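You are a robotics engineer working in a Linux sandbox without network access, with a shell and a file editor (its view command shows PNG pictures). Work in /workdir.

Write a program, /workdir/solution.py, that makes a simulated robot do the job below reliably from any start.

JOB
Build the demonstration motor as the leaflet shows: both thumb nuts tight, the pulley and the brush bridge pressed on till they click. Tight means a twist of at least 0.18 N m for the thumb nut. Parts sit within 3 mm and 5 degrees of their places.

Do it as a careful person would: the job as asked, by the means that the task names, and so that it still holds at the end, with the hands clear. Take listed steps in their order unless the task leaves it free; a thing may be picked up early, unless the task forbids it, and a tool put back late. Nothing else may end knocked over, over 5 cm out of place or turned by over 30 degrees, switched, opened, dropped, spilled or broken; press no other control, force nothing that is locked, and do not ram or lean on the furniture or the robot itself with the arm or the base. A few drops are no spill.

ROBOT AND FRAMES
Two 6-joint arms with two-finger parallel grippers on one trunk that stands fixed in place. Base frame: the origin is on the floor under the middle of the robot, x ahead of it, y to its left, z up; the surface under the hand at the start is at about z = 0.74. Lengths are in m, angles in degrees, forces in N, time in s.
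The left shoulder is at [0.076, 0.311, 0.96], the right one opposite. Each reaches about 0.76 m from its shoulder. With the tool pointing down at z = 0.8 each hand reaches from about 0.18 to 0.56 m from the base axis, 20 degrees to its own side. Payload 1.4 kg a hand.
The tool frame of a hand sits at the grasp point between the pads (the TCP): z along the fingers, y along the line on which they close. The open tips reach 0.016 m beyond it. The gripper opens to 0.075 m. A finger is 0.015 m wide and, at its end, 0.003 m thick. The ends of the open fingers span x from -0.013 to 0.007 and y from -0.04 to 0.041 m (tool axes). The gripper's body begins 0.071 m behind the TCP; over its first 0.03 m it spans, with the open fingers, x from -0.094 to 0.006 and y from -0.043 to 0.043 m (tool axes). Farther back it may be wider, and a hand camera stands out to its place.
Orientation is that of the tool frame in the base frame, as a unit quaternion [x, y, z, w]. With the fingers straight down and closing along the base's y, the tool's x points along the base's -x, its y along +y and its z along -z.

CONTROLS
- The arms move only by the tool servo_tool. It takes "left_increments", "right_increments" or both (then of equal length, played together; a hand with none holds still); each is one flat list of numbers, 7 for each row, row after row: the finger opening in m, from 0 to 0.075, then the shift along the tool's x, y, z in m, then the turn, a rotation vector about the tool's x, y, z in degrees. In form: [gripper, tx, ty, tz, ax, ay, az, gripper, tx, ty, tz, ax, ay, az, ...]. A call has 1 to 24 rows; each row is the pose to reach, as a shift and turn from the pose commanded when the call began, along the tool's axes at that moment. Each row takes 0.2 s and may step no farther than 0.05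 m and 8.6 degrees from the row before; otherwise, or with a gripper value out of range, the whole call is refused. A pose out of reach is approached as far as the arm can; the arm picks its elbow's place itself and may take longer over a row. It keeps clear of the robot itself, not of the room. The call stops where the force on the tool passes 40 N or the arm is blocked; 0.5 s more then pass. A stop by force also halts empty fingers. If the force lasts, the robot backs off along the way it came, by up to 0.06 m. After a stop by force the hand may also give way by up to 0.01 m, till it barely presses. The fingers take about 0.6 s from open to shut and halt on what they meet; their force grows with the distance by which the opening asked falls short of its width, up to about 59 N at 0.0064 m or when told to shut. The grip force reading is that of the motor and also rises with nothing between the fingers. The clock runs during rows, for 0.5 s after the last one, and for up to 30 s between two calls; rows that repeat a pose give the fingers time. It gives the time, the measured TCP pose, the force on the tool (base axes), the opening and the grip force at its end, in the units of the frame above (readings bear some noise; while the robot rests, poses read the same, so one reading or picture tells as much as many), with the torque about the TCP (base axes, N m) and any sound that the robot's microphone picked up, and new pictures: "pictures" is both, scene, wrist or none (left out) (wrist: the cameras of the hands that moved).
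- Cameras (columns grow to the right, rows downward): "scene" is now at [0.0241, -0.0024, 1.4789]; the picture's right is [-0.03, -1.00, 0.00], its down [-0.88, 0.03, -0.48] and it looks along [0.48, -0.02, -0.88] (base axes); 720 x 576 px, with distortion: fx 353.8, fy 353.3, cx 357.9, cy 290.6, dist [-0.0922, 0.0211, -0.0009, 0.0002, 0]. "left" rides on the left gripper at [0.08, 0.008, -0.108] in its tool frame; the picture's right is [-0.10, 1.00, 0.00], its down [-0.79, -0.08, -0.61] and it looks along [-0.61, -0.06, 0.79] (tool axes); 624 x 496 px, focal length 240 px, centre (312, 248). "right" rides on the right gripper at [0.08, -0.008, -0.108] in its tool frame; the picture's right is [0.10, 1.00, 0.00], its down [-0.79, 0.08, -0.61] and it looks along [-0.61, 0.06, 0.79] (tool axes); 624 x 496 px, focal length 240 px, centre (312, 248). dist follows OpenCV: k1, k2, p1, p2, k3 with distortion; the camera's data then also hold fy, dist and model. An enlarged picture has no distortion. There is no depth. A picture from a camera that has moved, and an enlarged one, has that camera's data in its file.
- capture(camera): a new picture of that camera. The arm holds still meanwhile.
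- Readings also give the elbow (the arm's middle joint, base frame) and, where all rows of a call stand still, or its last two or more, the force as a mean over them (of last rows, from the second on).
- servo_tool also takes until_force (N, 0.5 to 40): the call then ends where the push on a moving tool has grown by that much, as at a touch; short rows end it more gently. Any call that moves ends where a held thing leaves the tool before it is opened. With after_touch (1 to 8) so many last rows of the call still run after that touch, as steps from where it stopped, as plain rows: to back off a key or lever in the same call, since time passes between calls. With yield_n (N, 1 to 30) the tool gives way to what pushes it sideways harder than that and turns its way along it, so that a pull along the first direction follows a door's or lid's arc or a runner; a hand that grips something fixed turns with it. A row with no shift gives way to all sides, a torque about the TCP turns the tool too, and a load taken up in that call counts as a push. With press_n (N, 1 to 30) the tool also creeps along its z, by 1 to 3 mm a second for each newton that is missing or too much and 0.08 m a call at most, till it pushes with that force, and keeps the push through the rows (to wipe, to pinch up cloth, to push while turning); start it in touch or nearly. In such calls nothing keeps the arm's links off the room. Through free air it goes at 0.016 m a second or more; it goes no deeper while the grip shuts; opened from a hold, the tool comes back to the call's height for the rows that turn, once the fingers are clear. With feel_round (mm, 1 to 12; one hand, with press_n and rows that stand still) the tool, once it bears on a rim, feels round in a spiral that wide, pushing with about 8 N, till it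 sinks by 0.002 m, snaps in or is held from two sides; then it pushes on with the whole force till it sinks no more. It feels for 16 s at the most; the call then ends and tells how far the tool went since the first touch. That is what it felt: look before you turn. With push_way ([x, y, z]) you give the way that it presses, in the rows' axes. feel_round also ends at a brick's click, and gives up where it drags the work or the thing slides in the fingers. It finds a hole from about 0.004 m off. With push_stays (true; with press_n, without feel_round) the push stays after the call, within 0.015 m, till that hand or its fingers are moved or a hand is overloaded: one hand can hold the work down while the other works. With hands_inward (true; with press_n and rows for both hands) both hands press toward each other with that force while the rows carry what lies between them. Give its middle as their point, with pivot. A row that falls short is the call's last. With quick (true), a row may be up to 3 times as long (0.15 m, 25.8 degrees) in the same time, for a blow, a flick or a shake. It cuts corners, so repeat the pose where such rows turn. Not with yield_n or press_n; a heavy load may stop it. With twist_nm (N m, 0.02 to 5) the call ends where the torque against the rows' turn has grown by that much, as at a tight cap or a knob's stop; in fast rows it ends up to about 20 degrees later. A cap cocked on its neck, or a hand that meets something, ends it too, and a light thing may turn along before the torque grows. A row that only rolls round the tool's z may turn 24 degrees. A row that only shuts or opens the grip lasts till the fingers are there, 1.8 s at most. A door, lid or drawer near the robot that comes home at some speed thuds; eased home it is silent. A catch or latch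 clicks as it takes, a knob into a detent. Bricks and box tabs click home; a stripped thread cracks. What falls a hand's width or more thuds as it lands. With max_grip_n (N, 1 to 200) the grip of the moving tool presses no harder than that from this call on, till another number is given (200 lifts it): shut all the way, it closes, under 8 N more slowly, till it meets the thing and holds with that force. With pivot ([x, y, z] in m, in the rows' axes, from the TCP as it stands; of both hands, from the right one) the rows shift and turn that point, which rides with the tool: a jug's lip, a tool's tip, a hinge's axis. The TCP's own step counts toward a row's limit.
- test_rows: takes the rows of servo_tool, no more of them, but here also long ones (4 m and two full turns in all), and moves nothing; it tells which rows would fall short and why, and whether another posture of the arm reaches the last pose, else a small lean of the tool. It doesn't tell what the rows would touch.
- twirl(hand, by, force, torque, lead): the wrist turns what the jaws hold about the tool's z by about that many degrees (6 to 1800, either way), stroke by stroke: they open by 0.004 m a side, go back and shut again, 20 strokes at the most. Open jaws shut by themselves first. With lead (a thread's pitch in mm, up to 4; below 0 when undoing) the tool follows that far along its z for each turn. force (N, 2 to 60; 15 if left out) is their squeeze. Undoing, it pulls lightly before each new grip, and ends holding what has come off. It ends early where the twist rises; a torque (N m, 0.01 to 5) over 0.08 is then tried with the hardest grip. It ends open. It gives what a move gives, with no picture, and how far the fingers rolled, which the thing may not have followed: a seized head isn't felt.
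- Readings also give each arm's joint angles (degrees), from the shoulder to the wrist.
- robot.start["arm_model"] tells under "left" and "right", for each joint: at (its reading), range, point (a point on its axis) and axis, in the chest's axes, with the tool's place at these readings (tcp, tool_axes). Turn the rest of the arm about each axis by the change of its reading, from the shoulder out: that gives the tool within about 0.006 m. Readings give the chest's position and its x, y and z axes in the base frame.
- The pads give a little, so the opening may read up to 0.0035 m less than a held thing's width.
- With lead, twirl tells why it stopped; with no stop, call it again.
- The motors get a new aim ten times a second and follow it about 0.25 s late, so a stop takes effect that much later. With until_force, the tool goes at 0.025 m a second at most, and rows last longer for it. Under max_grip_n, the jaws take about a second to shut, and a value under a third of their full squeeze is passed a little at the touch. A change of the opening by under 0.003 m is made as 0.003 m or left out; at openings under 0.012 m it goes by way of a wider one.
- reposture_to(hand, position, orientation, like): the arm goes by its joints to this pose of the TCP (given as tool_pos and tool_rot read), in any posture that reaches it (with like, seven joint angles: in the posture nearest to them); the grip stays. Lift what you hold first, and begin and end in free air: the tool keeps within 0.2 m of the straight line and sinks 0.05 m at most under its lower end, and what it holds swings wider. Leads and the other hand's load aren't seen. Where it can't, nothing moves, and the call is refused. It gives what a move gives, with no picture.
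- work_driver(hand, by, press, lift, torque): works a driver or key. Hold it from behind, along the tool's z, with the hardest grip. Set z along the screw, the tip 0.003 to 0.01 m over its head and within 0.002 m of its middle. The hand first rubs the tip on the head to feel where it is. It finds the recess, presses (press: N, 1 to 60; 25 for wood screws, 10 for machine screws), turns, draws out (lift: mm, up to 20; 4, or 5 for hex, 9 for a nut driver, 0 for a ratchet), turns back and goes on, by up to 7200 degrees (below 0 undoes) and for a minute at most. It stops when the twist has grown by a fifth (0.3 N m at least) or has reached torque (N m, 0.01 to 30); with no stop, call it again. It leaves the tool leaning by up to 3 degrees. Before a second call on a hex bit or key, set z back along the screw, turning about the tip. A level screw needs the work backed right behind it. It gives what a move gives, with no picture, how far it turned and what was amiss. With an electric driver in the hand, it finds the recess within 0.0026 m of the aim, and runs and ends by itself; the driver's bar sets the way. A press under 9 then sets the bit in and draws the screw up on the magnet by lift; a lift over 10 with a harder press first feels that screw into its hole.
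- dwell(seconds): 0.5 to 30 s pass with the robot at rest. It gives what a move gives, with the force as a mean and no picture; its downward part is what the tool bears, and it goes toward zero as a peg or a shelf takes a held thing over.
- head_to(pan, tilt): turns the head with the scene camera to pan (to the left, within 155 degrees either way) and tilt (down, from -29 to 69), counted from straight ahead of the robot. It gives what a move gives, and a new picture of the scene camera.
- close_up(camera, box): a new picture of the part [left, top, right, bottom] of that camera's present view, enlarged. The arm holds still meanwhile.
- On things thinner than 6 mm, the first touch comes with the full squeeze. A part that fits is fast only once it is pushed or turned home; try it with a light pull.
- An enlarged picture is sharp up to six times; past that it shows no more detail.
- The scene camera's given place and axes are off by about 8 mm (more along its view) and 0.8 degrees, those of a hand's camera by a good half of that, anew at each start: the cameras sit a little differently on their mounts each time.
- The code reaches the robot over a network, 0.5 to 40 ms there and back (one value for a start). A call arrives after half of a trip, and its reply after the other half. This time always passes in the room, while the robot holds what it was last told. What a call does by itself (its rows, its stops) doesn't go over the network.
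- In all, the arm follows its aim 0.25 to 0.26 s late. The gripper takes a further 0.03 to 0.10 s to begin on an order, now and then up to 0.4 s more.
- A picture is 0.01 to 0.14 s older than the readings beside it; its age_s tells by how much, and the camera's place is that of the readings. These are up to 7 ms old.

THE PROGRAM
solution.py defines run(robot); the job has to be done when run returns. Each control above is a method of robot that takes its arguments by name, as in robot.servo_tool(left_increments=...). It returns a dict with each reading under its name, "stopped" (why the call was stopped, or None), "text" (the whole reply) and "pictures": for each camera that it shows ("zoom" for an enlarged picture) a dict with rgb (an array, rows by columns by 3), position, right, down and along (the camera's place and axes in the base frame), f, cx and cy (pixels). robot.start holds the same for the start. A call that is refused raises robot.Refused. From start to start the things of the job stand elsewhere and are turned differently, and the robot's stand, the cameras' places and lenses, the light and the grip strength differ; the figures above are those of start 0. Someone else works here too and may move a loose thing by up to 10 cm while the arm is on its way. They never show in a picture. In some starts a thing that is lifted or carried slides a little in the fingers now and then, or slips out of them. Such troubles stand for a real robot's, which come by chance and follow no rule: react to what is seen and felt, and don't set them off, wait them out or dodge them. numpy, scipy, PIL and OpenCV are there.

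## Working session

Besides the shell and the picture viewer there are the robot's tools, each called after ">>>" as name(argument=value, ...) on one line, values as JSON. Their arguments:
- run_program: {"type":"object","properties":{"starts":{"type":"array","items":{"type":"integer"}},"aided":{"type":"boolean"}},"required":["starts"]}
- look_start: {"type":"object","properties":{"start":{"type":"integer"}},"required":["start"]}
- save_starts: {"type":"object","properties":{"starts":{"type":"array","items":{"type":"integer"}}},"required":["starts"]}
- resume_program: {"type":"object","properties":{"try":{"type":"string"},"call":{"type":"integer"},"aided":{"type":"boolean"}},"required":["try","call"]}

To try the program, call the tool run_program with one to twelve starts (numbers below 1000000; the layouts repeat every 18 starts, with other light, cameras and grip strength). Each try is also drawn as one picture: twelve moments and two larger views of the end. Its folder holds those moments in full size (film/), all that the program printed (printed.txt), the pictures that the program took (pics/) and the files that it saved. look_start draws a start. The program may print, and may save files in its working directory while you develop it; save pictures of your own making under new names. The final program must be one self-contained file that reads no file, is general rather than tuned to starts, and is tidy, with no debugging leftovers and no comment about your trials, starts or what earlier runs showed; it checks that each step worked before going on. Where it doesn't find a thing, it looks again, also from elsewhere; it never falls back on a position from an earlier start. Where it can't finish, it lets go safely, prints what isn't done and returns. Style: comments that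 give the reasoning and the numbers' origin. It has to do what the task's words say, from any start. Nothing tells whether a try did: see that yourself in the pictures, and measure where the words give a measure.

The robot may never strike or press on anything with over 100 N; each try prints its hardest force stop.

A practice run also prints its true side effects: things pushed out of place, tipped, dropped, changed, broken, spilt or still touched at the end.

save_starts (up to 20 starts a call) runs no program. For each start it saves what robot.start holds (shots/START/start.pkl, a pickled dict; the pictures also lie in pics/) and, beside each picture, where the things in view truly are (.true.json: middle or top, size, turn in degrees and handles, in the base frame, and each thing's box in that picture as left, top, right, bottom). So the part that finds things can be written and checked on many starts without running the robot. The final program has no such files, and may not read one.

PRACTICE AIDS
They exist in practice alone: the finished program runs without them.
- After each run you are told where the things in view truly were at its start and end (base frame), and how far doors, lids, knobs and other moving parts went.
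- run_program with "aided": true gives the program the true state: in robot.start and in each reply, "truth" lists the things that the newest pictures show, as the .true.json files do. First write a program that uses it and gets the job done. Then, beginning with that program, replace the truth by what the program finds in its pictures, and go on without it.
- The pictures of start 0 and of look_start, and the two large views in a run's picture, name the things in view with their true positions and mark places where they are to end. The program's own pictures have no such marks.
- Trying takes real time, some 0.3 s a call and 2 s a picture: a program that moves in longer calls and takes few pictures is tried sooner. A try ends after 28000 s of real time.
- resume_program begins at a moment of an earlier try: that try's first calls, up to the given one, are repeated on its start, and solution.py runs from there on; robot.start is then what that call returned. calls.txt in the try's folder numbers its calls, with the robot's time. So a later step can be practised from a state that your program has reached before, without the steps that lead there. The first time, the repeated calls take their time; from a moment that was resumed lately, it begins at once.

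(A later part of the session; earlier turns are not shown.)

```bash
cd /workdir; cat src/k_insert.py src/h_grasp.py
```

```text
# ---------------------------------------------------------------- putting a part in its seat

class Insertion:
    """Brings the part in a hand along its line into its seat. Each look measures the part and the
    base with the same camera, so the arm's own errors drop out, all but a millimetre or two."""

    # What to do each time that the part sticks: wiggle it, look again, or set it on anew so many mm aside.
    REMEDIES = ('wiggle', 'look', 'wiggle', (1.3, 0), (-1.3, 0), (0, 1.3), (0, -1.3), 'wiggle', (2.4, 0), (-2.4, 0), (0, 2.4), (0, -2.4))

    def __init__(self, cell, arm, seat, place):
        self.cell, self.arm, self.seat, self.place = cell, arm, seat, place     # place: the seat, turned as suits the grip
        self.aside = np.zeros(3)
        self.aim(cell.world.base.T)

    def aim(self, base):
        self.base, self.G, self.out = base, base @ self.place @ inv(self.arm.grasp), base[:3, :3] @ self.seat.out
        self.nose = apply(inv(self.G) @ base, self.seat.T[:3, 3])       # what enters first, in the tool's frame

    def look(self):
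        self.cell.inspect(self.arm)
        self.aim(self.cell.base_seen(self.arm, apply(self.cell.world.base.T, self.seat.T[:3, 3])))

    def left(self):
        return (apply(self.arm.T, self.nose) - apply(self.G, self.nose)) @ self.out

    def beside(self):
        return self.arm.steer(self.G, self.nose, self.out)[0]

    def at(self, left):
        return shifted(self.G, left * self.out + self.aside)

    def state(self):
        return np.r_[(apply(self.arm.T, self.nose) - apply(self.G, self.nose)) @ self.cell.world.base.T[:3, :3] / MM, np.degrees(rotvec(self.arm.T @ inv(self.G))) @ self.cell.world.base.T[:3, :3]].round(1)

    def line_up(self):
        """From clear of everything to 3 mm before the first touch."""
        arm, entry, self.aside = self.arm, self.seat.entry, np.zeros(3)
        self.look()
        if not (arm.reaches(self.G, -2) and arm.reaches(self.at(self.left()), -2)):
            raise Trouble('the %s lies badly in the fingers' % self.seat.kind.name)
        arm.move(self.at(self.left() - 0.004), learn=True)
        if self.left() > entry + 0.04:                  # magnets and bridge pass close by the armature
            self.trim(0.001)
        arm.approach(self.G, self.out, *np.arange(self.left() - 0.008, entry + 0.02, -0.016), entry + 0.014, entry + 0.009)
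        self.look()
        arm.approach(self.G, self.out, entry + 0.005)
        self.trim(0.0007)
        log('lined', self.state())

    def trim(self, within):
        for _ in range(3):
            beside, change = self.arm.steer(self.at(0), self.nose, self.out)
            if beside < within and np.abs(change).max() < 0.6:
                break
            self.arm.follow([self.arm.q + 0.8 * change])

    def feed(self, depth, tries=len(REMEDIES), near=0.0):
        """Goes on till no more than depth (m) is left, pushing with about 4 N at most; within near
        (m) of its seat it tries only three remedies. Returns whether it got there."""
        arm, stuck = self.arm, 0
        for _ in range(45):
            before = self.left()
            if before < depth or stuck > (3 if before < near else tries) or self.beside() > 0.007:
                break
            if stuck:
                remedy = self.REMEDIES[stuck - 1]
                if remedy == 'wiggle' and self.seat.kind is PULLEY and before > self.seat.entry - 0.003:
                    remedy = 0, 0                       # no weight holds it to the shaft's end, so it would only stray
                before += self.free(remedy, before)
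                stuck = 0 if before - self.left() > 0.0012 else stuck + 1
            else:
                remedy, step = '', min(0.012 if before < self.seat.entry - 0.014 else 0.005, before + 0.003)
                arm.move(self.at(before - step), 0.03, bear=1.0 - 0.5 * (before < near))
                stuck = int(before - self.left() < 0.45 * step)
                if not stuck and self.left() > self.seat.entry + 0.001:
                    self.trim(0.0008)
            log('  feed', remedy, stuck, self.state(), arm.force)
        return self.left() < max(depth, near)

    def free(self, remedy, left):
        """Tries to free a part that sticks. Returns by how much a new look has changed what is left."""
        arm, change = self.arm, 0.0
        if remedy == 'wiggle':
            arm.wiggle(arm.steer(self.at(0), self.nose, self.out, 0.001)[1], self.nose, self.out, 1.3, 0.15, 2.5)
            return change
        if remedy == 'look':
            self.look()
            change, remedy = self.left() - left, (0, 0)
        # A picture tells least along the camera's line of sight, so that way is tried first.
        first = unit(np.cross(self.G[:3, 1], self.out))
        self.aside = (remedy[0] * first + remedy[1] * np.cross(self.out, first)) * MM
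        arm.move(self.at(left + change + 0.0035), 0.03)
        if self.left() > self.seat.entry + 0.0005:
            self.trim(0.0008)
        arm.move(self.at(left + change - 0.004), 0.015)
        return change

    def back_off(self):
        for pull in (0, 0, 2, 4, 6):
            if self.left() < self.seat.clear - 0.006:
                self.arm.move(self.at(self.seat.clear), 0.04, push=pull * self.out)
        self.arm.follow([self.arm.q])

    def lower(self):
        """Seats a part that only has to rest in its place. The last millimetres it finds by its weight."""
        if self.seat.kind is ARMATURE:                  # 1 mm off along its axis, a collar hangs in the slot's mouth
            seated = self.feed(0.0002) or self.left() < 0.002
        else:
            seated = self.feed(0.0012, near=0.0045)
        if not seated:
            return False
        self.arm.move(self.at(min(self.left(), 0.001) - 0.003), bear=0)
        log('  home', self.state(), self.arm.force)
        return True

    def press(self, most):
        """Pushes harder and harder, up to most (N), till the part clicks home, which takes about 15 N.
        A level push of 14 N would slide the base, so from 12 N on the hand also bears down."""
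        arm = self.arm
        for force in range(4, most + 1, 2):
            before = self.left()
            push = -force * self.out - max(0, 1.2 * (force - 12)) * (1 - self.out[2]) * UP
            stopped = arm.send(arm.commands([arm.joints_for(self.at(before - d)) for d in (0.001, 0.002, 0.002)], push, 1)[0])
            log('  press', force, self.state(), arm.force, arm.clicked)
            if stopped and not arm.load:
                raise Trouble('the %s slipped out of the fingers' % self.seat.name)
            if arm.clicked or stopped or force > 8 and before - self.left() > 0.004:
                break
        arm.follow([arm.q] * 3)


class Wrench:
    """Turns a thumb nut about its stud, stroke by stroke, with the fingers straight down."""

    WIDE = 0.048                                        # 11 mm a side clear of the nut

    def __init__(self, arm, seat, base, tool=NUT_TOOL):
        self.arm, self.seat, self.base, self.tool = arm, seat, base, tool
        self.lead = 0.0                                 # how much higher (m) it must aim: the hand may sag by 4 mm
        # The longest run of yaws in reach, clockwise from above, in which the wrist rolls one way.
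        yaws, fine = np.arange(0, -720, -15), np.tile(in_stroke(arm, base @ seat.T, tool), 2)
        runs = [list(yaws[i:i + n]) for n in range(15, 0, -1) for i in range(24) if fine[i:i + n].all()]
        self.yaws = max(runs, key=lambda run: (len(run), min(arm.spare(self.at(yaw)) for yaw in run)), default=[])

    def at(self, yaw):
        return self.base @ self.seat.T @ rot('z', yaw) @ self.tool

    def joints(self, yaw):
        return self.arm.joints_for(shifted(self.at(yaw), self.lead * UP))

    def yaw(self):
        """The hand's yaw, counted as those of the stroke are."""
        middle = np.mean(self.yaws)
        return middle - wrap(yaw_of(self.at(middle) @ inv(self.arm.T)))

    def turn(self, yaws, push=0.0, **how):
        """Turns through these yaws while it pushes down (N). Returns whether the twist stopped it."""
        arm = self.arm
        commands, _ = arm.commands([self.joints(yaw) for yaw in yaws], -push * UP, 0)
        stopped = arm.send(commands + commands[-1:], quick=True, **how)
        log('  turn', round(self.yaw() - yaws[-1], 1), six(inv(self.at(self.yaw())) @ arm.T), arm.force, arm.torque, 'w %.1f' % (arm.width / MM), stopped)
        if stopped and 'torque grew' not in stopped:
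            raise Trouble('the %s arm was stopped: %s' % (arm.hand, stopped))
        if arm.opening == self.WIDE:
            self.lead = np.clip(self.lead + 0.7 * (self.at(0) - arm.T)[2, 3], -0.006, 0.006)
        return bool(stopped)

    def go_back(self):
        self.arm.grip(self.WIDE)
        if self.arm.unsure:
            self.arm.restate()
        self.turn([yaw for yaw in self.yaws[::-1] if yaw > self.yaw() + 5] or self.yaws[:1])

    def take_hold(self, force):
        if abs(self.arm.grip(0.0, force) - 0.025) > 0.003:
            raise Trouble('the fingers don\'t close on the %s' % self.seat.name)

    def holds(self, ahead):
        """Whether the thread holds the nut when the hand aims so far (m) upward: 0.5 N for each mm."""
        arm, start = self.arm, self.arm.T
        arm.move(shifted(start, ahead * UP), 0.03)
        log('  pull', round((arm.T - start)[2, 3] / MM, 1), arm.force)
        return (arm.T - start)[2, 3] < ahead / 2

    def undo(self):
        """Turns the nut back in the hardest grip till it comes off, and ends holding it."""
        for _ in range(2 + int(2700 / np.ptp(self.yaws))):
            self.turn(self.yaws[1:])
            self.take_hold(200)
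            self.turn(self.yaws[-2::-1])
            if not self.holds(0.011):
                return
            self.arm.grip(self.WIDE)
        raise Trouble('the %s doesn\'t come undone' % self.seat.name)

    def run_down(self):
        """Spins the nut down in a light grip, which slips before it can do harm."""
        for stroke in range(2 + int(2700 / np.ptp(self.yaws))):
            self.take_hold(12)
            stopped = self.turn(self.yaws[1:], 1.0 * (stroke < 2), twist_nm=0.08)
            self.go_back()
            if stopped:
                return

    def draw_tight(self, torque):
        """Turns on in the hardest grip till three readings of the twist average this torque (N m).
        Each step is so short that even a nut that stood fast would get only 0.12 N m more.
        Returns over how many degrees the twist rose, or None if it didn't get so far."""
        arm, twists, began = self.arm, [0, 0, 0], None
        self.take_hold(200)
        aim = self.yaw()
        while len(twists) < 45 and aim > self.yaws[-1] and (len(twists) < 15 or max(twists[-6:]) > 0.08):
            aim -= math.degrees(np.clip(torque + 0.12 - max(arm.torque[2], np.mean(twists[-2:])), 0, 0.4) / STIFF[5])
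            arm.follow([self.joints(aim)])
            twists.append(arm.torque[2])
            log('  tight', torque, round(self.yaw() - aim, 2), round(self.yaw() - self.yaws[0], 1), six(inv(self.at(self.yaw())) @ arm.T)[:3], arm.force, arm.torque, 'w %.1f' % (arm.width / MM))
            if began is None and twists[-1] > 0.12:
                began = self.yaw()
            if np.mean(twists[-3:]) > torque and min(twists[-3:]) > torque - 0.05:
                return began - self.yaw()
        return None

    def tighten(self, torque):
        """Returns whether the nut got tight. Down on its bar, its twist rises over 13 degrees or more.
        A more sudden stop may be a fingertip against the bar: it must come again with the hand higher."""
        gradual = 10
        for _ in range(4 + int(150 / np.ptp(self.yaws))):
            self.run_down()
            rise = self.draw_tight(torque)
            tight = rise is not None and rise > gradual
            if rise is not None and not tight:
                log('SUDDEN', rise)
                self.tool, gradual = pose(0.002 * UP) @ self.tool, -np.inf
            self.go_back()
            if tight:
                return True
        return False


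# ---------------------------------------------------------------- choosing grips

class Hold:
    """A way to grip a part: the tool's pose in the part's frame, the width between the pads, and
    a cost for how insecure it is."""

    def __init__(self, G, width, cost, lean):
        self.G, self.width, self.cost, self.lean = G, width, cost, lean


def make_holds(*faces, leans=range(-165, 181, 15)):
    """faces: (closing axis, width, heights of the pads' middle, cost), in mm. The fingers come from
    every side in steps of 15 degrees, and may stop a little short to keep their tips off the table."""
    return [Hold(pose((0, 0, z * MM)) @ rot('z', 90 * (axis == 'x')) @ DOWN @ rot('y', lean) @ pose(-PADS - (0, 0, short * MM)),
                 width * MM, cost + 0.02 * short ** 2, lean)
            for axis, width, heights, cost in faces for z in heights for lean in leans for short in (0, 2, 4, 6)]


MAGNET_HOLDS = make_holds(('x', 50, (52, 35), 0), ('y', 20, (52, 35), 0))
HOLDS = {POST: make_holds(('y', 52, (38, 27), 0), ('x', 18, (38, 27), 0.2)),
         # To turn a flat part by a quarter, the hand leans about 45 degrees at both ends and just clears the table.
         NUT: make_holds(('y', 25.6, (11,), 0), leans=(*range(-165, 181, 15), -40, 40)) + make_holds(('y', 25.6, (6,), 0.3), leans=(-140, 140, 180)),
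         BAR: make_holds(('y', 52, (8,), 0.2), ('x', 18, (8,), 0)) + make_holds(('y', 52, (9,), 0.3), leans=(-49, -41, 41, 49)),
         PULLEY: make_holds(('y', 34, (7.5,), 0)) + make_holds(('y', 34, (9.5,), 0.1), leans=(-48, -45, -38, 38)),
         ARMATURE: make_holds(('y', 44.4, (12,), 0)),
         RED: MAGNET_HOLDS, BLUE: MAGNET_HOLDS,
         BRIDGE: make_holds(('y', 52, (72, 62), 0), ('y', 52, (40,), 0.2), ('x', 16, (73,), 0.5))}


def turns(kind):
    """The turns after which a part does its job as before. None may go in upside down: even the
    pulley, whose faces look alike, catches only with the one that it lay on toward the collar."""
    return np.array([rot('z', a) for a in range(0, 360, 15 if kind.round else 180)])


def aligned(kind, T, like):
    """Of the poses that look like T, the nearest to another."""
    T = min((T @ S for S in twins(kind)), key=lambda S: gap(S, like)[1] if not kind.round else -S[:3, 2] @ like[:3, 2])
    return pose(T[:3, 3], level(like[:3, 2], T[:3, 2]) @ like[:3, :3]) if kind.round else T


def squared(kind, T):
    """A round part's pose, turned about its axis till its y is level."""
    across = np.cross(UP, T[:3, 2])
    if not kind.round or np.linalg.norm(across) < 0.05:
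        return T
    return pose(T[:3, 3], np.array([np.cross(unit(across), T[:3, 2]), unit(across), T[:3, 2]]).T)


def way_out(G):
    """Upward, as nearly as the open fingers can leave a thing."""
    return unit(UP - G[2, 1] * G[:3, 1])


def awkward(spare):
    """The cost of working with only so many degrees to spare."""
    return 2 * (1 - np.minimum(spare, 20) / 20) ** 2


NUT_TOOL = pose((0, 0, 0.023)) @ DOWN       # fingertips 7 mm over the bar: clear of it, and on a nut's head, high or low


def in_stroke(arm, T, tool=NUT_TOOL):
    """Which yaws, clockwise by steps of 15 degrees, a hand can take on a nut at this pose or at many."""
    poses = T[..., None, :, :] @ np.array([rot('z', yaw) @ tool for yaw in range(0, -360, -15)])
    return np.minimum(arm.spare(poses), arm.spare(shifted(poses, 0.03 * UP))) > 4


def stroke_cost(arm, T):
    """The cost of turning a nut there: far out, the wrist's stroke shrinks from 210 degrees to 45."""
    run = longest = 0
    for fine in np.tile(in_stroke(arm, T), 2).T:
        run = (run + 1) * fine
        longest = np.maximum(longest, np.minimum(run, 15))
    return np.where(longest >= 4, 3.5 * ((15 - longest) / 11) ** 2, 8)


class Grip:
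    """A hold at a place: the tool's pose there, how wide the fingers may open, and a cost."""

    def __init__(self, hold, T, opening, cost):
        self.hold, self.T, self.opening, self.cost = hold, T, opening, cost


class Site:
    """Tells at what cost an arm can take or let go of a part at one pose, for each of its holds.
    The cost grows as the hand leans (by the weight upright), as its joints near their limits and
    as it comes close to other things. way: the shift that it must be able to make with the part."""

    def __init__(self, cell, arm, part, T, way=0.05 * UP, upright=1.5, holds=None):
        self.cell, self.arm, self.part, self.T, self.way = cell, arm, part, squared(part.kind, T), way
        self.holds = holds or HOLDS[part.kind]
        P = self.poses = (self.T @ turns(part.kind))[None] @ np.array([hold.G for hold in self.holds])[:, None]
        ground = cell.world.ground(apply(self.T, [part.kind.middle]), plate=False)[0]
        floor = min(ground, apply(self.T, part.kind.shape.corners)[:, 2].min()) + 0.0012
        fine = (P[..., 2, 2] < -0.25) & (np.abs(P[..., 2, 1]) < 0.75)
        fine[fine] = (P[fine][:, 2, :3] @ make_hand(15).corners.T).min(1) + P[fine][:, 2, 3] > floor
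        P, self.bounds = P[fine], np.full(fine.shape, np.inf)
        spare = np.minimum(arm.spare(P), arm.spare(shifted(P, way)))
        cost = awkward(spare) + upright * (1 + P[:, 2, 2] + 2 * P[:, 2, 1] ** 2)
        self.bounds[fine] = np.where(spare > 3, cost, np.inf)
        self.costs, self.grips = self.bounds.min(1), {}         # as if nothing were in the way, till checked

    def grip(self, h):
        """The best grip with hold number h, or None."""
        if h not in self.grips:
            best = None
            for i in np.argsort(self.bounds[h]):
                if self.bounds[h, i] < (best.cost - 0.05 if best else np.inf):
                    found = self.rate(self.holds[h], self.poses[h, i], self.bounds[h, i])
                    best = found if found and (best is None or found.cost < best.cost) else best
            self.grips[h], self.costs[h] = best, best.cost if best else np.inf
        return self.grips[h]

    def cheapest(self):
        """The first grip that the surroundings allow, trying the handiest holds first; or None."""
        return next(filter(None, (self.grip(h) for h in np.argsort(self.costs) if np.isfinite(self.costs[h]))), None)

    def rate(self, hold, G, cost=0.0):
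        best = None
        cost += 1.2 * sum(d < 0.03 and a < 25 for d, a in (gap(G, T) for T in self.cell.shunned))
        for play in (0.016, 0.008):
            opening = min(OPEN, hold.width + play)
            hand = self.arm.shape(opening)
            room = clearance((hand, G), (self.part.kind.shape, self.T), 0.004) + 0.005
            for shift in [out * way_out(G) for out in (0, 0.015, 0.03, 0.05)] + [self.way]:
                if room > 0.002:
                    room = min(room, self.cell.world.room((hand, shifted(G, shift)), [self.part], 0.008, 0.007))
            rated = cost + 3 * (1 - min(room, 0.008) / 0.008) ** 2 + 40 * (0.016 - play)
            if room > 0.002 and (best is None or rated < best.cost):
                best = Grip(hold, G, opening, rated)
            if room >= 0.007 or room < -0.003:
                break
        return best


def cheapest_chain(sites, ends, limit):
    """The cheapest chain of moves for a part from the first pose to one that may be the last.
    sites[a][i] is arm a's Site at pose i, and ends[i] the cost of ending there. A move costs 1
    and its two grips. Grips are checked against the surroundings only once a chain counts on them.
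    Returns the cost and the moves, each (site, grip, site, grip), or None beyond the limit."""
    insecure = np.array([hold.cost for hold in sites[0][0].holds], np.float32)
    costs = np.array([[site.costs for site in row] for row in sites], np.float32)
    moves = np.stack([(costs + costs[:, i:i + 1] + insecure).min(2) for i in range(len(ends))], 1) + 1
    for _ in range(1500):
        step, ahead = moves.min(0) + np.diag(np.full(len(ends), np.inf)), [np.array(ends, float)]
        for _ in range(4):
            ahead.append(np.minimum(ahead[0], (step + ahead[-1]).min(1)))
        total = ahead.pop()[0]
        if total >= limit:
            return None
        chain, i, checked = [], 0, True
        while not chain or ahead and (step[i] + ahead[-1]).min() < ends[i]:
            j = (step[i] + ahead.pop()).argmin()
            a = moves[:, i, j].argmin()
            h = (costs[a, i] + costs[a, j] + insecure).argmin()
            for k in (i, j):
                if h not in sites[a][k].grips or costs[a, k, h] != np.float32(sites[a][k].costs[h]):
                    sites[a][k].grip(h)
                    checked &= sites[a][k].costs[h] < costs[a, k, h] + 0.15
                    costs[a, k, h] = sites[a][k].costs[h]
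                    moves[a, k] = moves[a, :, k] = (costs[a] + costs[a, k] + insecure).min(1) + 1
            chain.append((sites[a][i], sites[a][i].grips[h], sites[a][j], sites[a][j].grips[h]))
            i = j
            if not checked:
                break
        if checked:
            return total, chain
```

```bash
cd /workdir; cat src/i_job.py
```

```text
# ---------------------------------------------------------------- taking parts up and setting them down

class Seat:
    """A part's place on the base (mm). It comes in against the direction out: entry is how far
    from its place it first meets the base, and clear how far it is free of everything."""

    def __init__(self, name, kind, place, entry, clear, R=np.eye(4), out=UP):
        self.name, self.kind, self.T = name, kind, pose(np.array(place) * MM) @ R
        self.entry, self.clear, self.out = entry * MM, clear * MM, np.array(out, float)


ALONG = rot('y', 90)
ENDS = (('commutator', -POST_X), ('pulley', POST_X))
BAR_TOP = POST_TOP + 12
# In the leaflet's order.
SEATS = ([Seat('post at the %s end' % end, POST, (x, 0, 0), STUD_TOP, 96) for end, x in ENDS]
         + [Seat('armature', ARMATURE, (0, 0, AXIS_Z), 6.6, 48, ALONG)]
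         + [Seat('bar at the %s end' % end, BAR, (x, 0, POST_TOP), STUD_TOP - POST_TOP, 44) for end, x in ENDS]
         + [Seat('thumb nut at the %s end' % end, NUT, (x, ROD_Y, BAR_TOP), STUD_TOP - BAR_TOP, 34) for end, x in ENDS]
         + [Seat('pulley', PULLEY, (86.2, 0, AXIS_Z), 13.3, 38, ALONG, (1, 0, 0)),
            Seat('red magnet', RED, (POCKET_X, -POCKET_Y, 0), POCKET_TOP, 92),
            Seat('blue magnet', BLUE, (POCKET_X, POCKET_Y, 0), POCKET_TOP, 92),
            Seat('brush bridge', BRIDGE, (PIN_X, 0, 0), PIN_TOP, 98)])
# How a part may rest on the table between two grips: first as it is wanted, then on the way there.
RESTS = {POST: (np.eye(4), ALONG), BAR: (np.eye(4), ALONG), NUT: (np.eye(4), ALONG), PULLEY: (ALONG, np.eye(4)), ARMATURE: (ALONG,),
         RED: (np.eye(4), rot('x', 90)), BLUE: (np.eye(4), rot('x', 90)), BRIDGE: (np.eye(4), ALONG)}


class Handler(Cell):
    """Takes parts up, sees how they lie in the hand and sets them down."""

    def __init__(self, robot):
        super().__init__(robot)
        self.reserved = []                              # poses that the base is still to pass through

    # ---- planning

    def spots(self, arms, part, count):
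        """Level places, on the table or a board, with room round them and in these arms' easy reach."""
        world, radius = self.world, min(part.kind.radius, 0.055)
        P = np.array([(x, y, TABLE) for x in np.arange(0.2, 0.54, 0.02) for y in np.arange(-0.6, 0.6, 0.02)])
        P = P[world.on_table(P, radius + 0.015)]
        rim = np.c_[circle(min(radius, 0.045) + 0.008, 12), np.zeros(12)]
        under = np.array([world.ground(P + d) for d in rim])
        P[:, 2] = under[0]
        P = P[(np.ptp(under, axis=0) == 0) & (under[0] < PLATE)]
        room = np.full(len(P), 0.2)
        for shape, T in world.bodies([part]) + [(BASE.shape, T) for T in self.reserved]:
            room = np.minimum(room, -depth_in(shape, apply(inv(T), P + 0.01 * UP)) - radius)
        reach = np.max([np.hypot(P[:, 0] - 0.06, P[:, 1] - 0.3 * SIDE[arm.hand]) for arm in arms], axis=0)
        merit = np.minimum(room, 0.06) - 8 * (reach - 0.37) ** 2 - 0.03 * np.linalg.norm(P - part.middle, axis=1)
        chosen = []
        for i in np.argsort(-merit):
            if room[i] > 0.012 and reach[i] < 0.55 and len(chosen) < count and all(np.linalg.norm(P[i] - c) > 0.07 for c in chosen):
                chosen.append(P[i])
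        return chosen

    def rests(self, part, spots):
        """Poses in which a part can rest at these spots, each with the rank of its attitude. The way
        that it lies now ranks last: it may have to be brought nearer before it can be turned over."""
        kind, found, attitudes = part.kind, [], list(RESTS[part.kind])
        up = np.rint(0.7 * squared(kind, part.T)[2, :3])            # the axis that points up, if one does
        if up @ up == 1 and kind is not ARMATURE and all((R @ turns(kind))[:, 2, :3].dot(up).max() < 0.9 for R in attitudes):
            attitudes.append(pose(R=level(up)))
        for P, (rank, R) in itertools.product(spots, enumerate(attitudes)):
            upright = abs(R[2, 2]) > 0.9
            for yaw in range(0, 1 if upright and kind.round else 180 if upright else 360, 30):
                T = rot('z', yaw) @ R @ pose(-kind.middle)
                T = shifted(T, P - UP * apply(T, kind.shape.P)[:, 2].min())
                if kind is not ARMATURE or self.world.room((kind.shape, shifted(T, 0.008 * UP)), [part], 0.01) > 0.007:
                    found.append((T, rank))
        return found

    def seat_site(self, arm, part, seat):
        base = self.world.base.T
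        site = Site(self, arm, part, base @ seat.T, base[:3, :3] @ seat.out * seat.clear, 1.5 if part.kind is PULLEY else 6)
        if part.kind is NUT:                            # only a hand that stands in line with the stud can turn it
            site.bounds += np.array([[np.inf if hold.lean else stroke_cost(arm, base @ seat.T)] for hold in site.holds])
            site.costs = site.bounds.min(1)
        return site

    def nearer_arm(self, part):
        return self.arms[int(part.middle[1] < 0)]

    def plan(self, part, seat=None, regrips=True):
        """The cheapest chain of moves that brings a part to its seat or, with none, out of the way."""
        near, both, best = [self.nearer_arm(part)], self.arms, None
        # The search widens by stages: straight there, by way of other grips, and with a change of hands.
        stages = [(both, []), (near, [(near, 2)]), (both, [(both[:1], 3), (both[1:], 3), (both, 3)])]
        for arms, places in stages[0 if seat else 1:3 if regrips else 1]:
            rests = self.rests(part, [P for reaching, count in places for P in self.spots(reaching, part, count)])
            sites = [[Site(self, a, part, T) for T in [part.T] + [T for T, _ in rests]] + ([self.seat_site(a, part, seat)] if seat else [])
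                     for a in arms]
            ends = [np.inf] * (len(rests) + 1) + [0] if seat else [np.inf] + [2.5 * rank for _, rank in rests]
            best = cheapest_chain(sites, ends, best[0] - 0.3 if best else 20) or best
            if best and best[0] < (3.3 if not rests else 9):
                break
        return best

    # ---- doing

    def sight(self, arm, part):
        """Fits a part in the hand camera's picture. Returns its pose, or None, and how much lower the
        table seems to this arm: at full stretch the hand is up to a centimetre higher than reckoned."""
        kind, world = part.kind, self.world
        picture, hand = arm.look(part.middle, kind.radius + 0.025).picture, arm.shape(camera=False)
        found, drop = Fit(None, -1), 0.0
        for wide, higher in itertools.product((False, True), (0.002, 0.009)):
            if found.support < (0.87 if higher < 0.005 and not lies_flat(kind, part.T if found.T is None else found.T) else GOOD_FIT):
                view = View(picture, shifted(arm.T, higher * UP) @ arm.mount, arm.white)
                world.extra = [(hand, shifted(arm.T, higher * UP))]
                if part.on_base is not None:
                    new = fit(kind.shape, part.T, [view], world.bodies([part]), 0.008 if wide else 0.004)
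                else:
                    new = world.near(part, view, part.middle, 0.015) if wide else world.refine(part, part.T, view)
                if new.support > found.support:
                    found, drop, best = new, higher, view
        world.extra = []
        note('sight', best, [(kind.shape, found.T)], kind.name, '%.2f' % found.support, drop, six(found.T @ inv(aligned(kind, part.T, found.T)))[3:], ((apply(found.T, kind.middle) - part.middle) / MM).round(1))
        if found.support < FAIR_FIT:
            return None, drop
        sunk = 0.0 if part.on_base is not None else np.clip(world.rested(kind, found.T, found.T[:3, 3] + 9 * UP)[2, 3] - found.T[2, 3], -0.005, 0.008)
        return shifted(found.T, sunk * UP), drop + sunk

    def pick(self, arm, part, grip):
        """Grips a part and lifts it. Returns False if a close look calls for a new plan."""
        kind, hold, world, self.trying = part.kind, grip.hold, self.world, grip.T
        self.park(*(other for other in self.arms if other is not arm))
        if abs(arm.opening - grip.opening) > 0.002:
            arm.grip(grip.opening)
        self.travel(arm, shifted(grip.T, 0.05 * way_out(grip.T)))
        T, drop = self.sight(arm, part)
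        if T is None:
            part.T = part.on_base = None
            raise Trouble('the %s is not where it was' % kind.name)
        like = grip.T @ inv(hold.G)
        world.put(part, T)
        moved, T = apart(kind, T, like), part.T
        options = squared(kind, T) @ turns(kind) if kind.round and abs(T[2, 2]) < 0.9 else [aligned(kind, T, like)]
        G = min((S @ hold.G for S in options), key=lambda S: gap(S, grip.T)[1])
        upended = kind.flips and T[:3, 2] @ like[:3, 2] < 0
        if upended or gap(G, grip.T)[1] > 12 or moved > 0.018 or not arm.reaches(G, -2) or \
                moved > 0.01 and not Site(self, arm, part, T, holds=[hold]).rate(hold, G):
            log('REPLAN', kind.name, round(moved / MM, 1), round(gap(G, grip.T)[1], 1), upended)
            return False
        tips = apply(G, arm.shape().corners)
        lift = max(0.0, (world.ground(tips, plate=False) + 0.0015 - tips[:, 2]).max())
        G, aim = shifted(G, -drop * UP), shifted(G, (lift - drop) * UP)
        arm.approach(aim, way_out(G), 0.028, 0.018, 0.009, 0)
        if 0.002 < gap(arm.T, aim)[0] and (arm.T - aim)[2, 3] > 0.0015:
            arm.move(shifted(aim, -0.0005 * UP))
        if gap(arm.T, aim)[0] > 0.005:
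            raise Trouble('the fingers met something beside the %s' % kind.name)
        width = arm.grip(0.0)
        log('pick', arm.hand, kind.name, 'lean', hold.lean, 'w %.1f/%.1f' % (width / MM, hold.width / MM), six(inv(G) @ arm.T), 'drop %.1f' % (drop / MM), arm.force)
        part.on_base = None
        if abs(width - hold.width) > 0.004:
            part.T = None
            raise Trouble('the fingers missed the %s' % kind.name)
        # Closing centres the part and squares it to the pads.
        closed = inv(arm.T) @ G
        middle = apply(closed, PADS)
        arm.grasp = pose(middle * (1, 0, 1), level(closed[:3, 1], (0, 1, 0))) @ pose(-middle) @ closed @ inv(hold.G)
        arm.load, arm.hold, arm.bias, part.held = part, hold, BIAS, True
        self.lift(arm, self.way_off(part), grip.opening)
        self.inspect(arm, 0.003)
        return True

    def lift(self, arm, way, opening=None):
        """Draws the load away by a shift. On the base it first aims only 30 mm ahead, which pulls with
        15 N at most: too little to raise the base by a part that has jammed."""
        part, start = arm.load, arm.T
        if self.world.ground(part.middle[None]) == PLATE:
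            arm.draw(0.03 * unit(way), 0.04)
            if gap(arm.T, start)[0] < 0.01:
                self.release(arm, opening or min(OPEN, arm.width + 0.012))
                part.on_base = inv(self.world.base.T) @ part.T
                raise Trouble('the %s is stuck' % part.kind.name)
        arm.draw(way - (arm.T - start)[:3, 3])

    def way_off(self, part):
        """The shift that lifts a part, or takes it off the rods, the pins or the shaft that it hangs on."""
        base = self.world.base.T
        for seat in SEATS:
            off = apply(inv(base), part.middle) - apply(seat.T, seat.kind.middle)
            along = off @ seat.out
            if seat.kind is part.kind and np.linalg.norm(off - along * seat.out) < 0.006 and -0.005 < along < seat.entry + 0.003:
                return base[:3, :3] @ seat.out * (seat.clear - along)
        return 0.05 * UP

    def inspect(self, arm, spread=0.001, strict=True):
        """Measures how the load lies in the fingers: within about spread (m) of how it was taken to
        lie, unless the picture clearly says that it has slid or pivoted. strict: it has to be found."""
        kind = arm.load.kind
        if arm.width < arm.hold.width - 0.006:
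            arm.lose_load()
            raise Trouble('the %s slipped out of the fingers' % kind.name)
        picture = arm.look(apply(arm.T @ arm.grasp, kind.middle), kind.radius + 0.012).picture
        view = View(picture, arm.mount, arm.white)
        others = [(arm.shape(camera=False), np.eye(4))] + [(shape, inv(arm.T) @ T) for shape, T in self.world.bodies()]

        def tried(guess, reach, spread):
            return fit(kind.shape, guess, [view], others, reach, (guess, (spread, 0.0005, spread, 1.5, 2000 * spread, 1.5)))
        found = tried(arm.grasp, 0.003, spread)
        enough = found.support + 0.08
        for slid, pivoted in itertools.product((0, 0.005, 0.01), (0, 10, -10, 22, -22)):
            if found.support < 0.76:
                new = tried(pose(PADS - slid * arm.T[2, :3] * (1, 0, 1)) @ rot('y', pivoted) @ pose(-PADS) @ arm.grasp, 0.005, 0.003)
                found = new if new.support > max(enough, found.support) else found
        note('held', view, [(kind.shape, found.T)] + others, kind.name, '%.2f' % found.support, found.count, six(pose(apply(found.T, kind.middle) - apply(arm.grasp, kind.middle), (found.T @ inv(arm.grasp))[:3, :3])))
        if found.support > 0.5:
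            arm.grasp = found.T
        elif strict and found.count > 0.1 * len(kind.shape.P):
            raise Trouble('the %s doesn\'t lie in the fingers as it should' % kind.name)

    def release(self, arm, opening):
        """Opens the fingers on a part that rests, and draws them off it."""
        part = arm.load
        arm.follow([arm.q], bear=0)
        part.T, part.held, arm.load, arm.bias = arm.T @ arm.grasp, False, None, BIAS
        part.top = part.T[:3, 2]
        arm.grip(opening)
        self.rise(arm)

    def rise(self, arm, height=0.045):
        start = arm.T
        ways = (height * way_out(start), 0.5 * height * way_out(start), -height * start[:3, 2])
        way = next((way for way in ways if arm.reaches(shifted(start, way), min(-2, arm.spare(start) - 1))), ways[0])
        arm.draw(way)
        if gap(arm.T, start)[0] < 0.4 * np.linalg.norm(way):
            raise Trouble('the %s hand doesn\'t come free' % arm.hand)

    def touch_down(self, arm, G, steps):
        """Goes down on the line through a pose, 5 mm a step, till something holds the hand back, also against 4 N."""
        stalled = 0
        for _ in range(steps):
            height = (arm.T - G)[2, 3]
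            arm.move(shifted(G, (height - 0.005) * UP), push=-2 * stalled * UP, bear=0.7)
            stalled = stalled + 1 if height - (arm.T - G)[2, 3] < 0.0025 else 0
            if stalled == 2:
                break

    def set_down(self, arm, grip):
        part, T, self.trying = arm.load, grip.T @ inv(grip.hold.G), grip.T
        self.travel(arm, shifted(T, 0.03 * UP) @ inv(arm.grasp))
        self.inspect(arm, strict=False)
        G = T @ inv(arm.grasp)
        arm.approach(G, UP, 0.016, 0.006)
        self.touch_down(arm, G, 9)
        log('down', six(pose(-T[:3, 3]) @ arm.T @ arm.grasp @ inv(T) @ pose(T[:3, 3])), arm.force)
        self.release(arm, grip.opening)
        part.T = T

    def shift(self, move):
        """Carries a part from one rest to another."""
        here, take, _, leave = move
        if self.pick(here.arm, here.part, take):
            self.set_down(here.arm, leave)

    def put_aside(self, part):
        for _ in range(4):
            before, plan = part.middle, self.plan(part)
            if plan:
                log('ASIDE', part.kind.name, '%.1f' % plan[0], len(plan[1]))
                self.shift(plan[1][0])
            elif not self.nudge(part):
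                raise Trouble('the %s is in the way and can\'t be gripped' % part.kind.name)
            if part.T is None or np.linalg.norm(part.middle - before) > 0.02:
                return

    def nudges(self, part):
        """Ways to draw a part along under the shut fingertips, best first: each an arm, its pose on
        the part and a shift. Best is a free way to a place where the part can be gripped."""
        kind, world, options = part.kind, self.world, []
        inner = apply(part.T, kind.shape.filling[depth_in(kind.shape, kind.shape.filling) > 0.002])
        column = min(inner, key=lambda P: np.linalg.norm((P - part.middle)[:2])) + np.outer(np.arange(0, 0.08, 0.0005), UP)
        top = column[depth_in(kind.shape, apply(inv(part.T), column)) > 0][-1]
        tools = np.array([pose(top) @ rot('z', yaw) @ DOWN @ rot('y', tilt) @ pose((0, 0, -0.016))
                          for yaw in range(0, 360, 15) for tilt in range(-60, 46, 15)])

        def room(shift):
            return world.room((kind.shape, shifted(part.T, shift + 0.003 * UP)), [part], 0.002)
        for way in np.vstack([np.c_[circle(length, 12), np.zeros(12)] for length in (0.03, 0.07)]):
            end = shifted(part.T, way)
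            if not world.on_table(part.middle + way, 0.03) or min(room(t * way) for t in (0.2, 0.4, 0.6, 0.8, 1)) < min(0, room(0 * way) - 0.0005):
                continue
            for arm in self.arms:
                spare = np.min([arm.spare(shifted(tools, d)) for d in (0.04 * UP, 0 * way, way)], axis=0)
                costs = awkward(spare) + 1.5 * (1 + tools[:, 2, 2])
                free = (i for i in np.argsort(costs)[:60] if spare[i] > 1 and
                        all(world.room((arm.shape(0.0), shifted(tools[i], t * way)), [part], 0.004) > 0.002 for t in (0, 0.5, 1)))
                for i in itertools.islice(free, 1):
                    grip = Site(self, arm, part, world.rested(kind, end, end[:3, 3] + 9 * UP)).cheapest()
                    reach = np.hypot(*(part.middle + way - (0.06, 0.3 * SIDE[arm.hand], 0))[:2])
                    options.append((costs[i] + (grip.cost if grip else 8) + 10 * abs(reach - 0.37), arm, tools[i], way))
        return [option[1:] for option in sorted(options, key=lambda option: option[0])]

    def nudge(self, part):
        """Moves a part that no grip can take: the pads' rubber, pressed on it with 5 N, holds it
        better than the table does. Returns whether there was a way to try."""
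        for arm, G, way in self.nudges(part)[:1]:
            log('NUDGE', part.kind.name, arm.hand, six(G), way)
            self.park(*(other for other in self.arms if other is not arm))
            arm.grip(0.03)
            self.travel(arm, shifted(G, 0.04 * UP))
            T, drop = self.sight(arm, part)
            if T is not None:
                G = shifted(G, apply(T, part.kind.middle) - part.middle - drop * UP)
                arm.grip(0.004)
                arm.approach(G, UP, 0.02, 0.008, 0.002)
                arm.move(shifted(G, -0.003 * UP), push=-5 * UP)
                log('  on it', six(inv(G) @ arm.T), arm.force)
                arm.move(shifted(G, way - 0.003 * UP), 0.04, push=3 * unit(way) - 5 * UP)
                log('  drawn', six(inv(shifted(G, way)) @ arm.T), arm.force)
                arm.follow([arm.q])
                self.rise(arm)
            part.T = part.on_base = None
            self.look_again()
            return True
        return False

    def put_back(self, arm):
        """Sets the load down in any way that it can rest, as it now lies in the fingers. If their
        tips reach below it, they touch first and it sinks the last millimetres by itself."""
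        part = arm.load
        part.T, held = arm.T @ arm.grasp, [Hold(inv(arm.grasp), arm.hold.width, 0, 0)]
        rests = self.rests(part, self.spots([arm], part, 4))
        for above in (0, 0.003, 0.008):
            grips = [Site(self, arm, part, shifted(T, above * UP), 0.03 * UP, holds=held).grip(0) for T, _ in rests]
            if any(grips):
                return self.set_down(arm, min(filter(None, grips), key=lambda grip: grip.cost))
        raise Trouble('there is no place to set the %s down' % part.kind.name)
```

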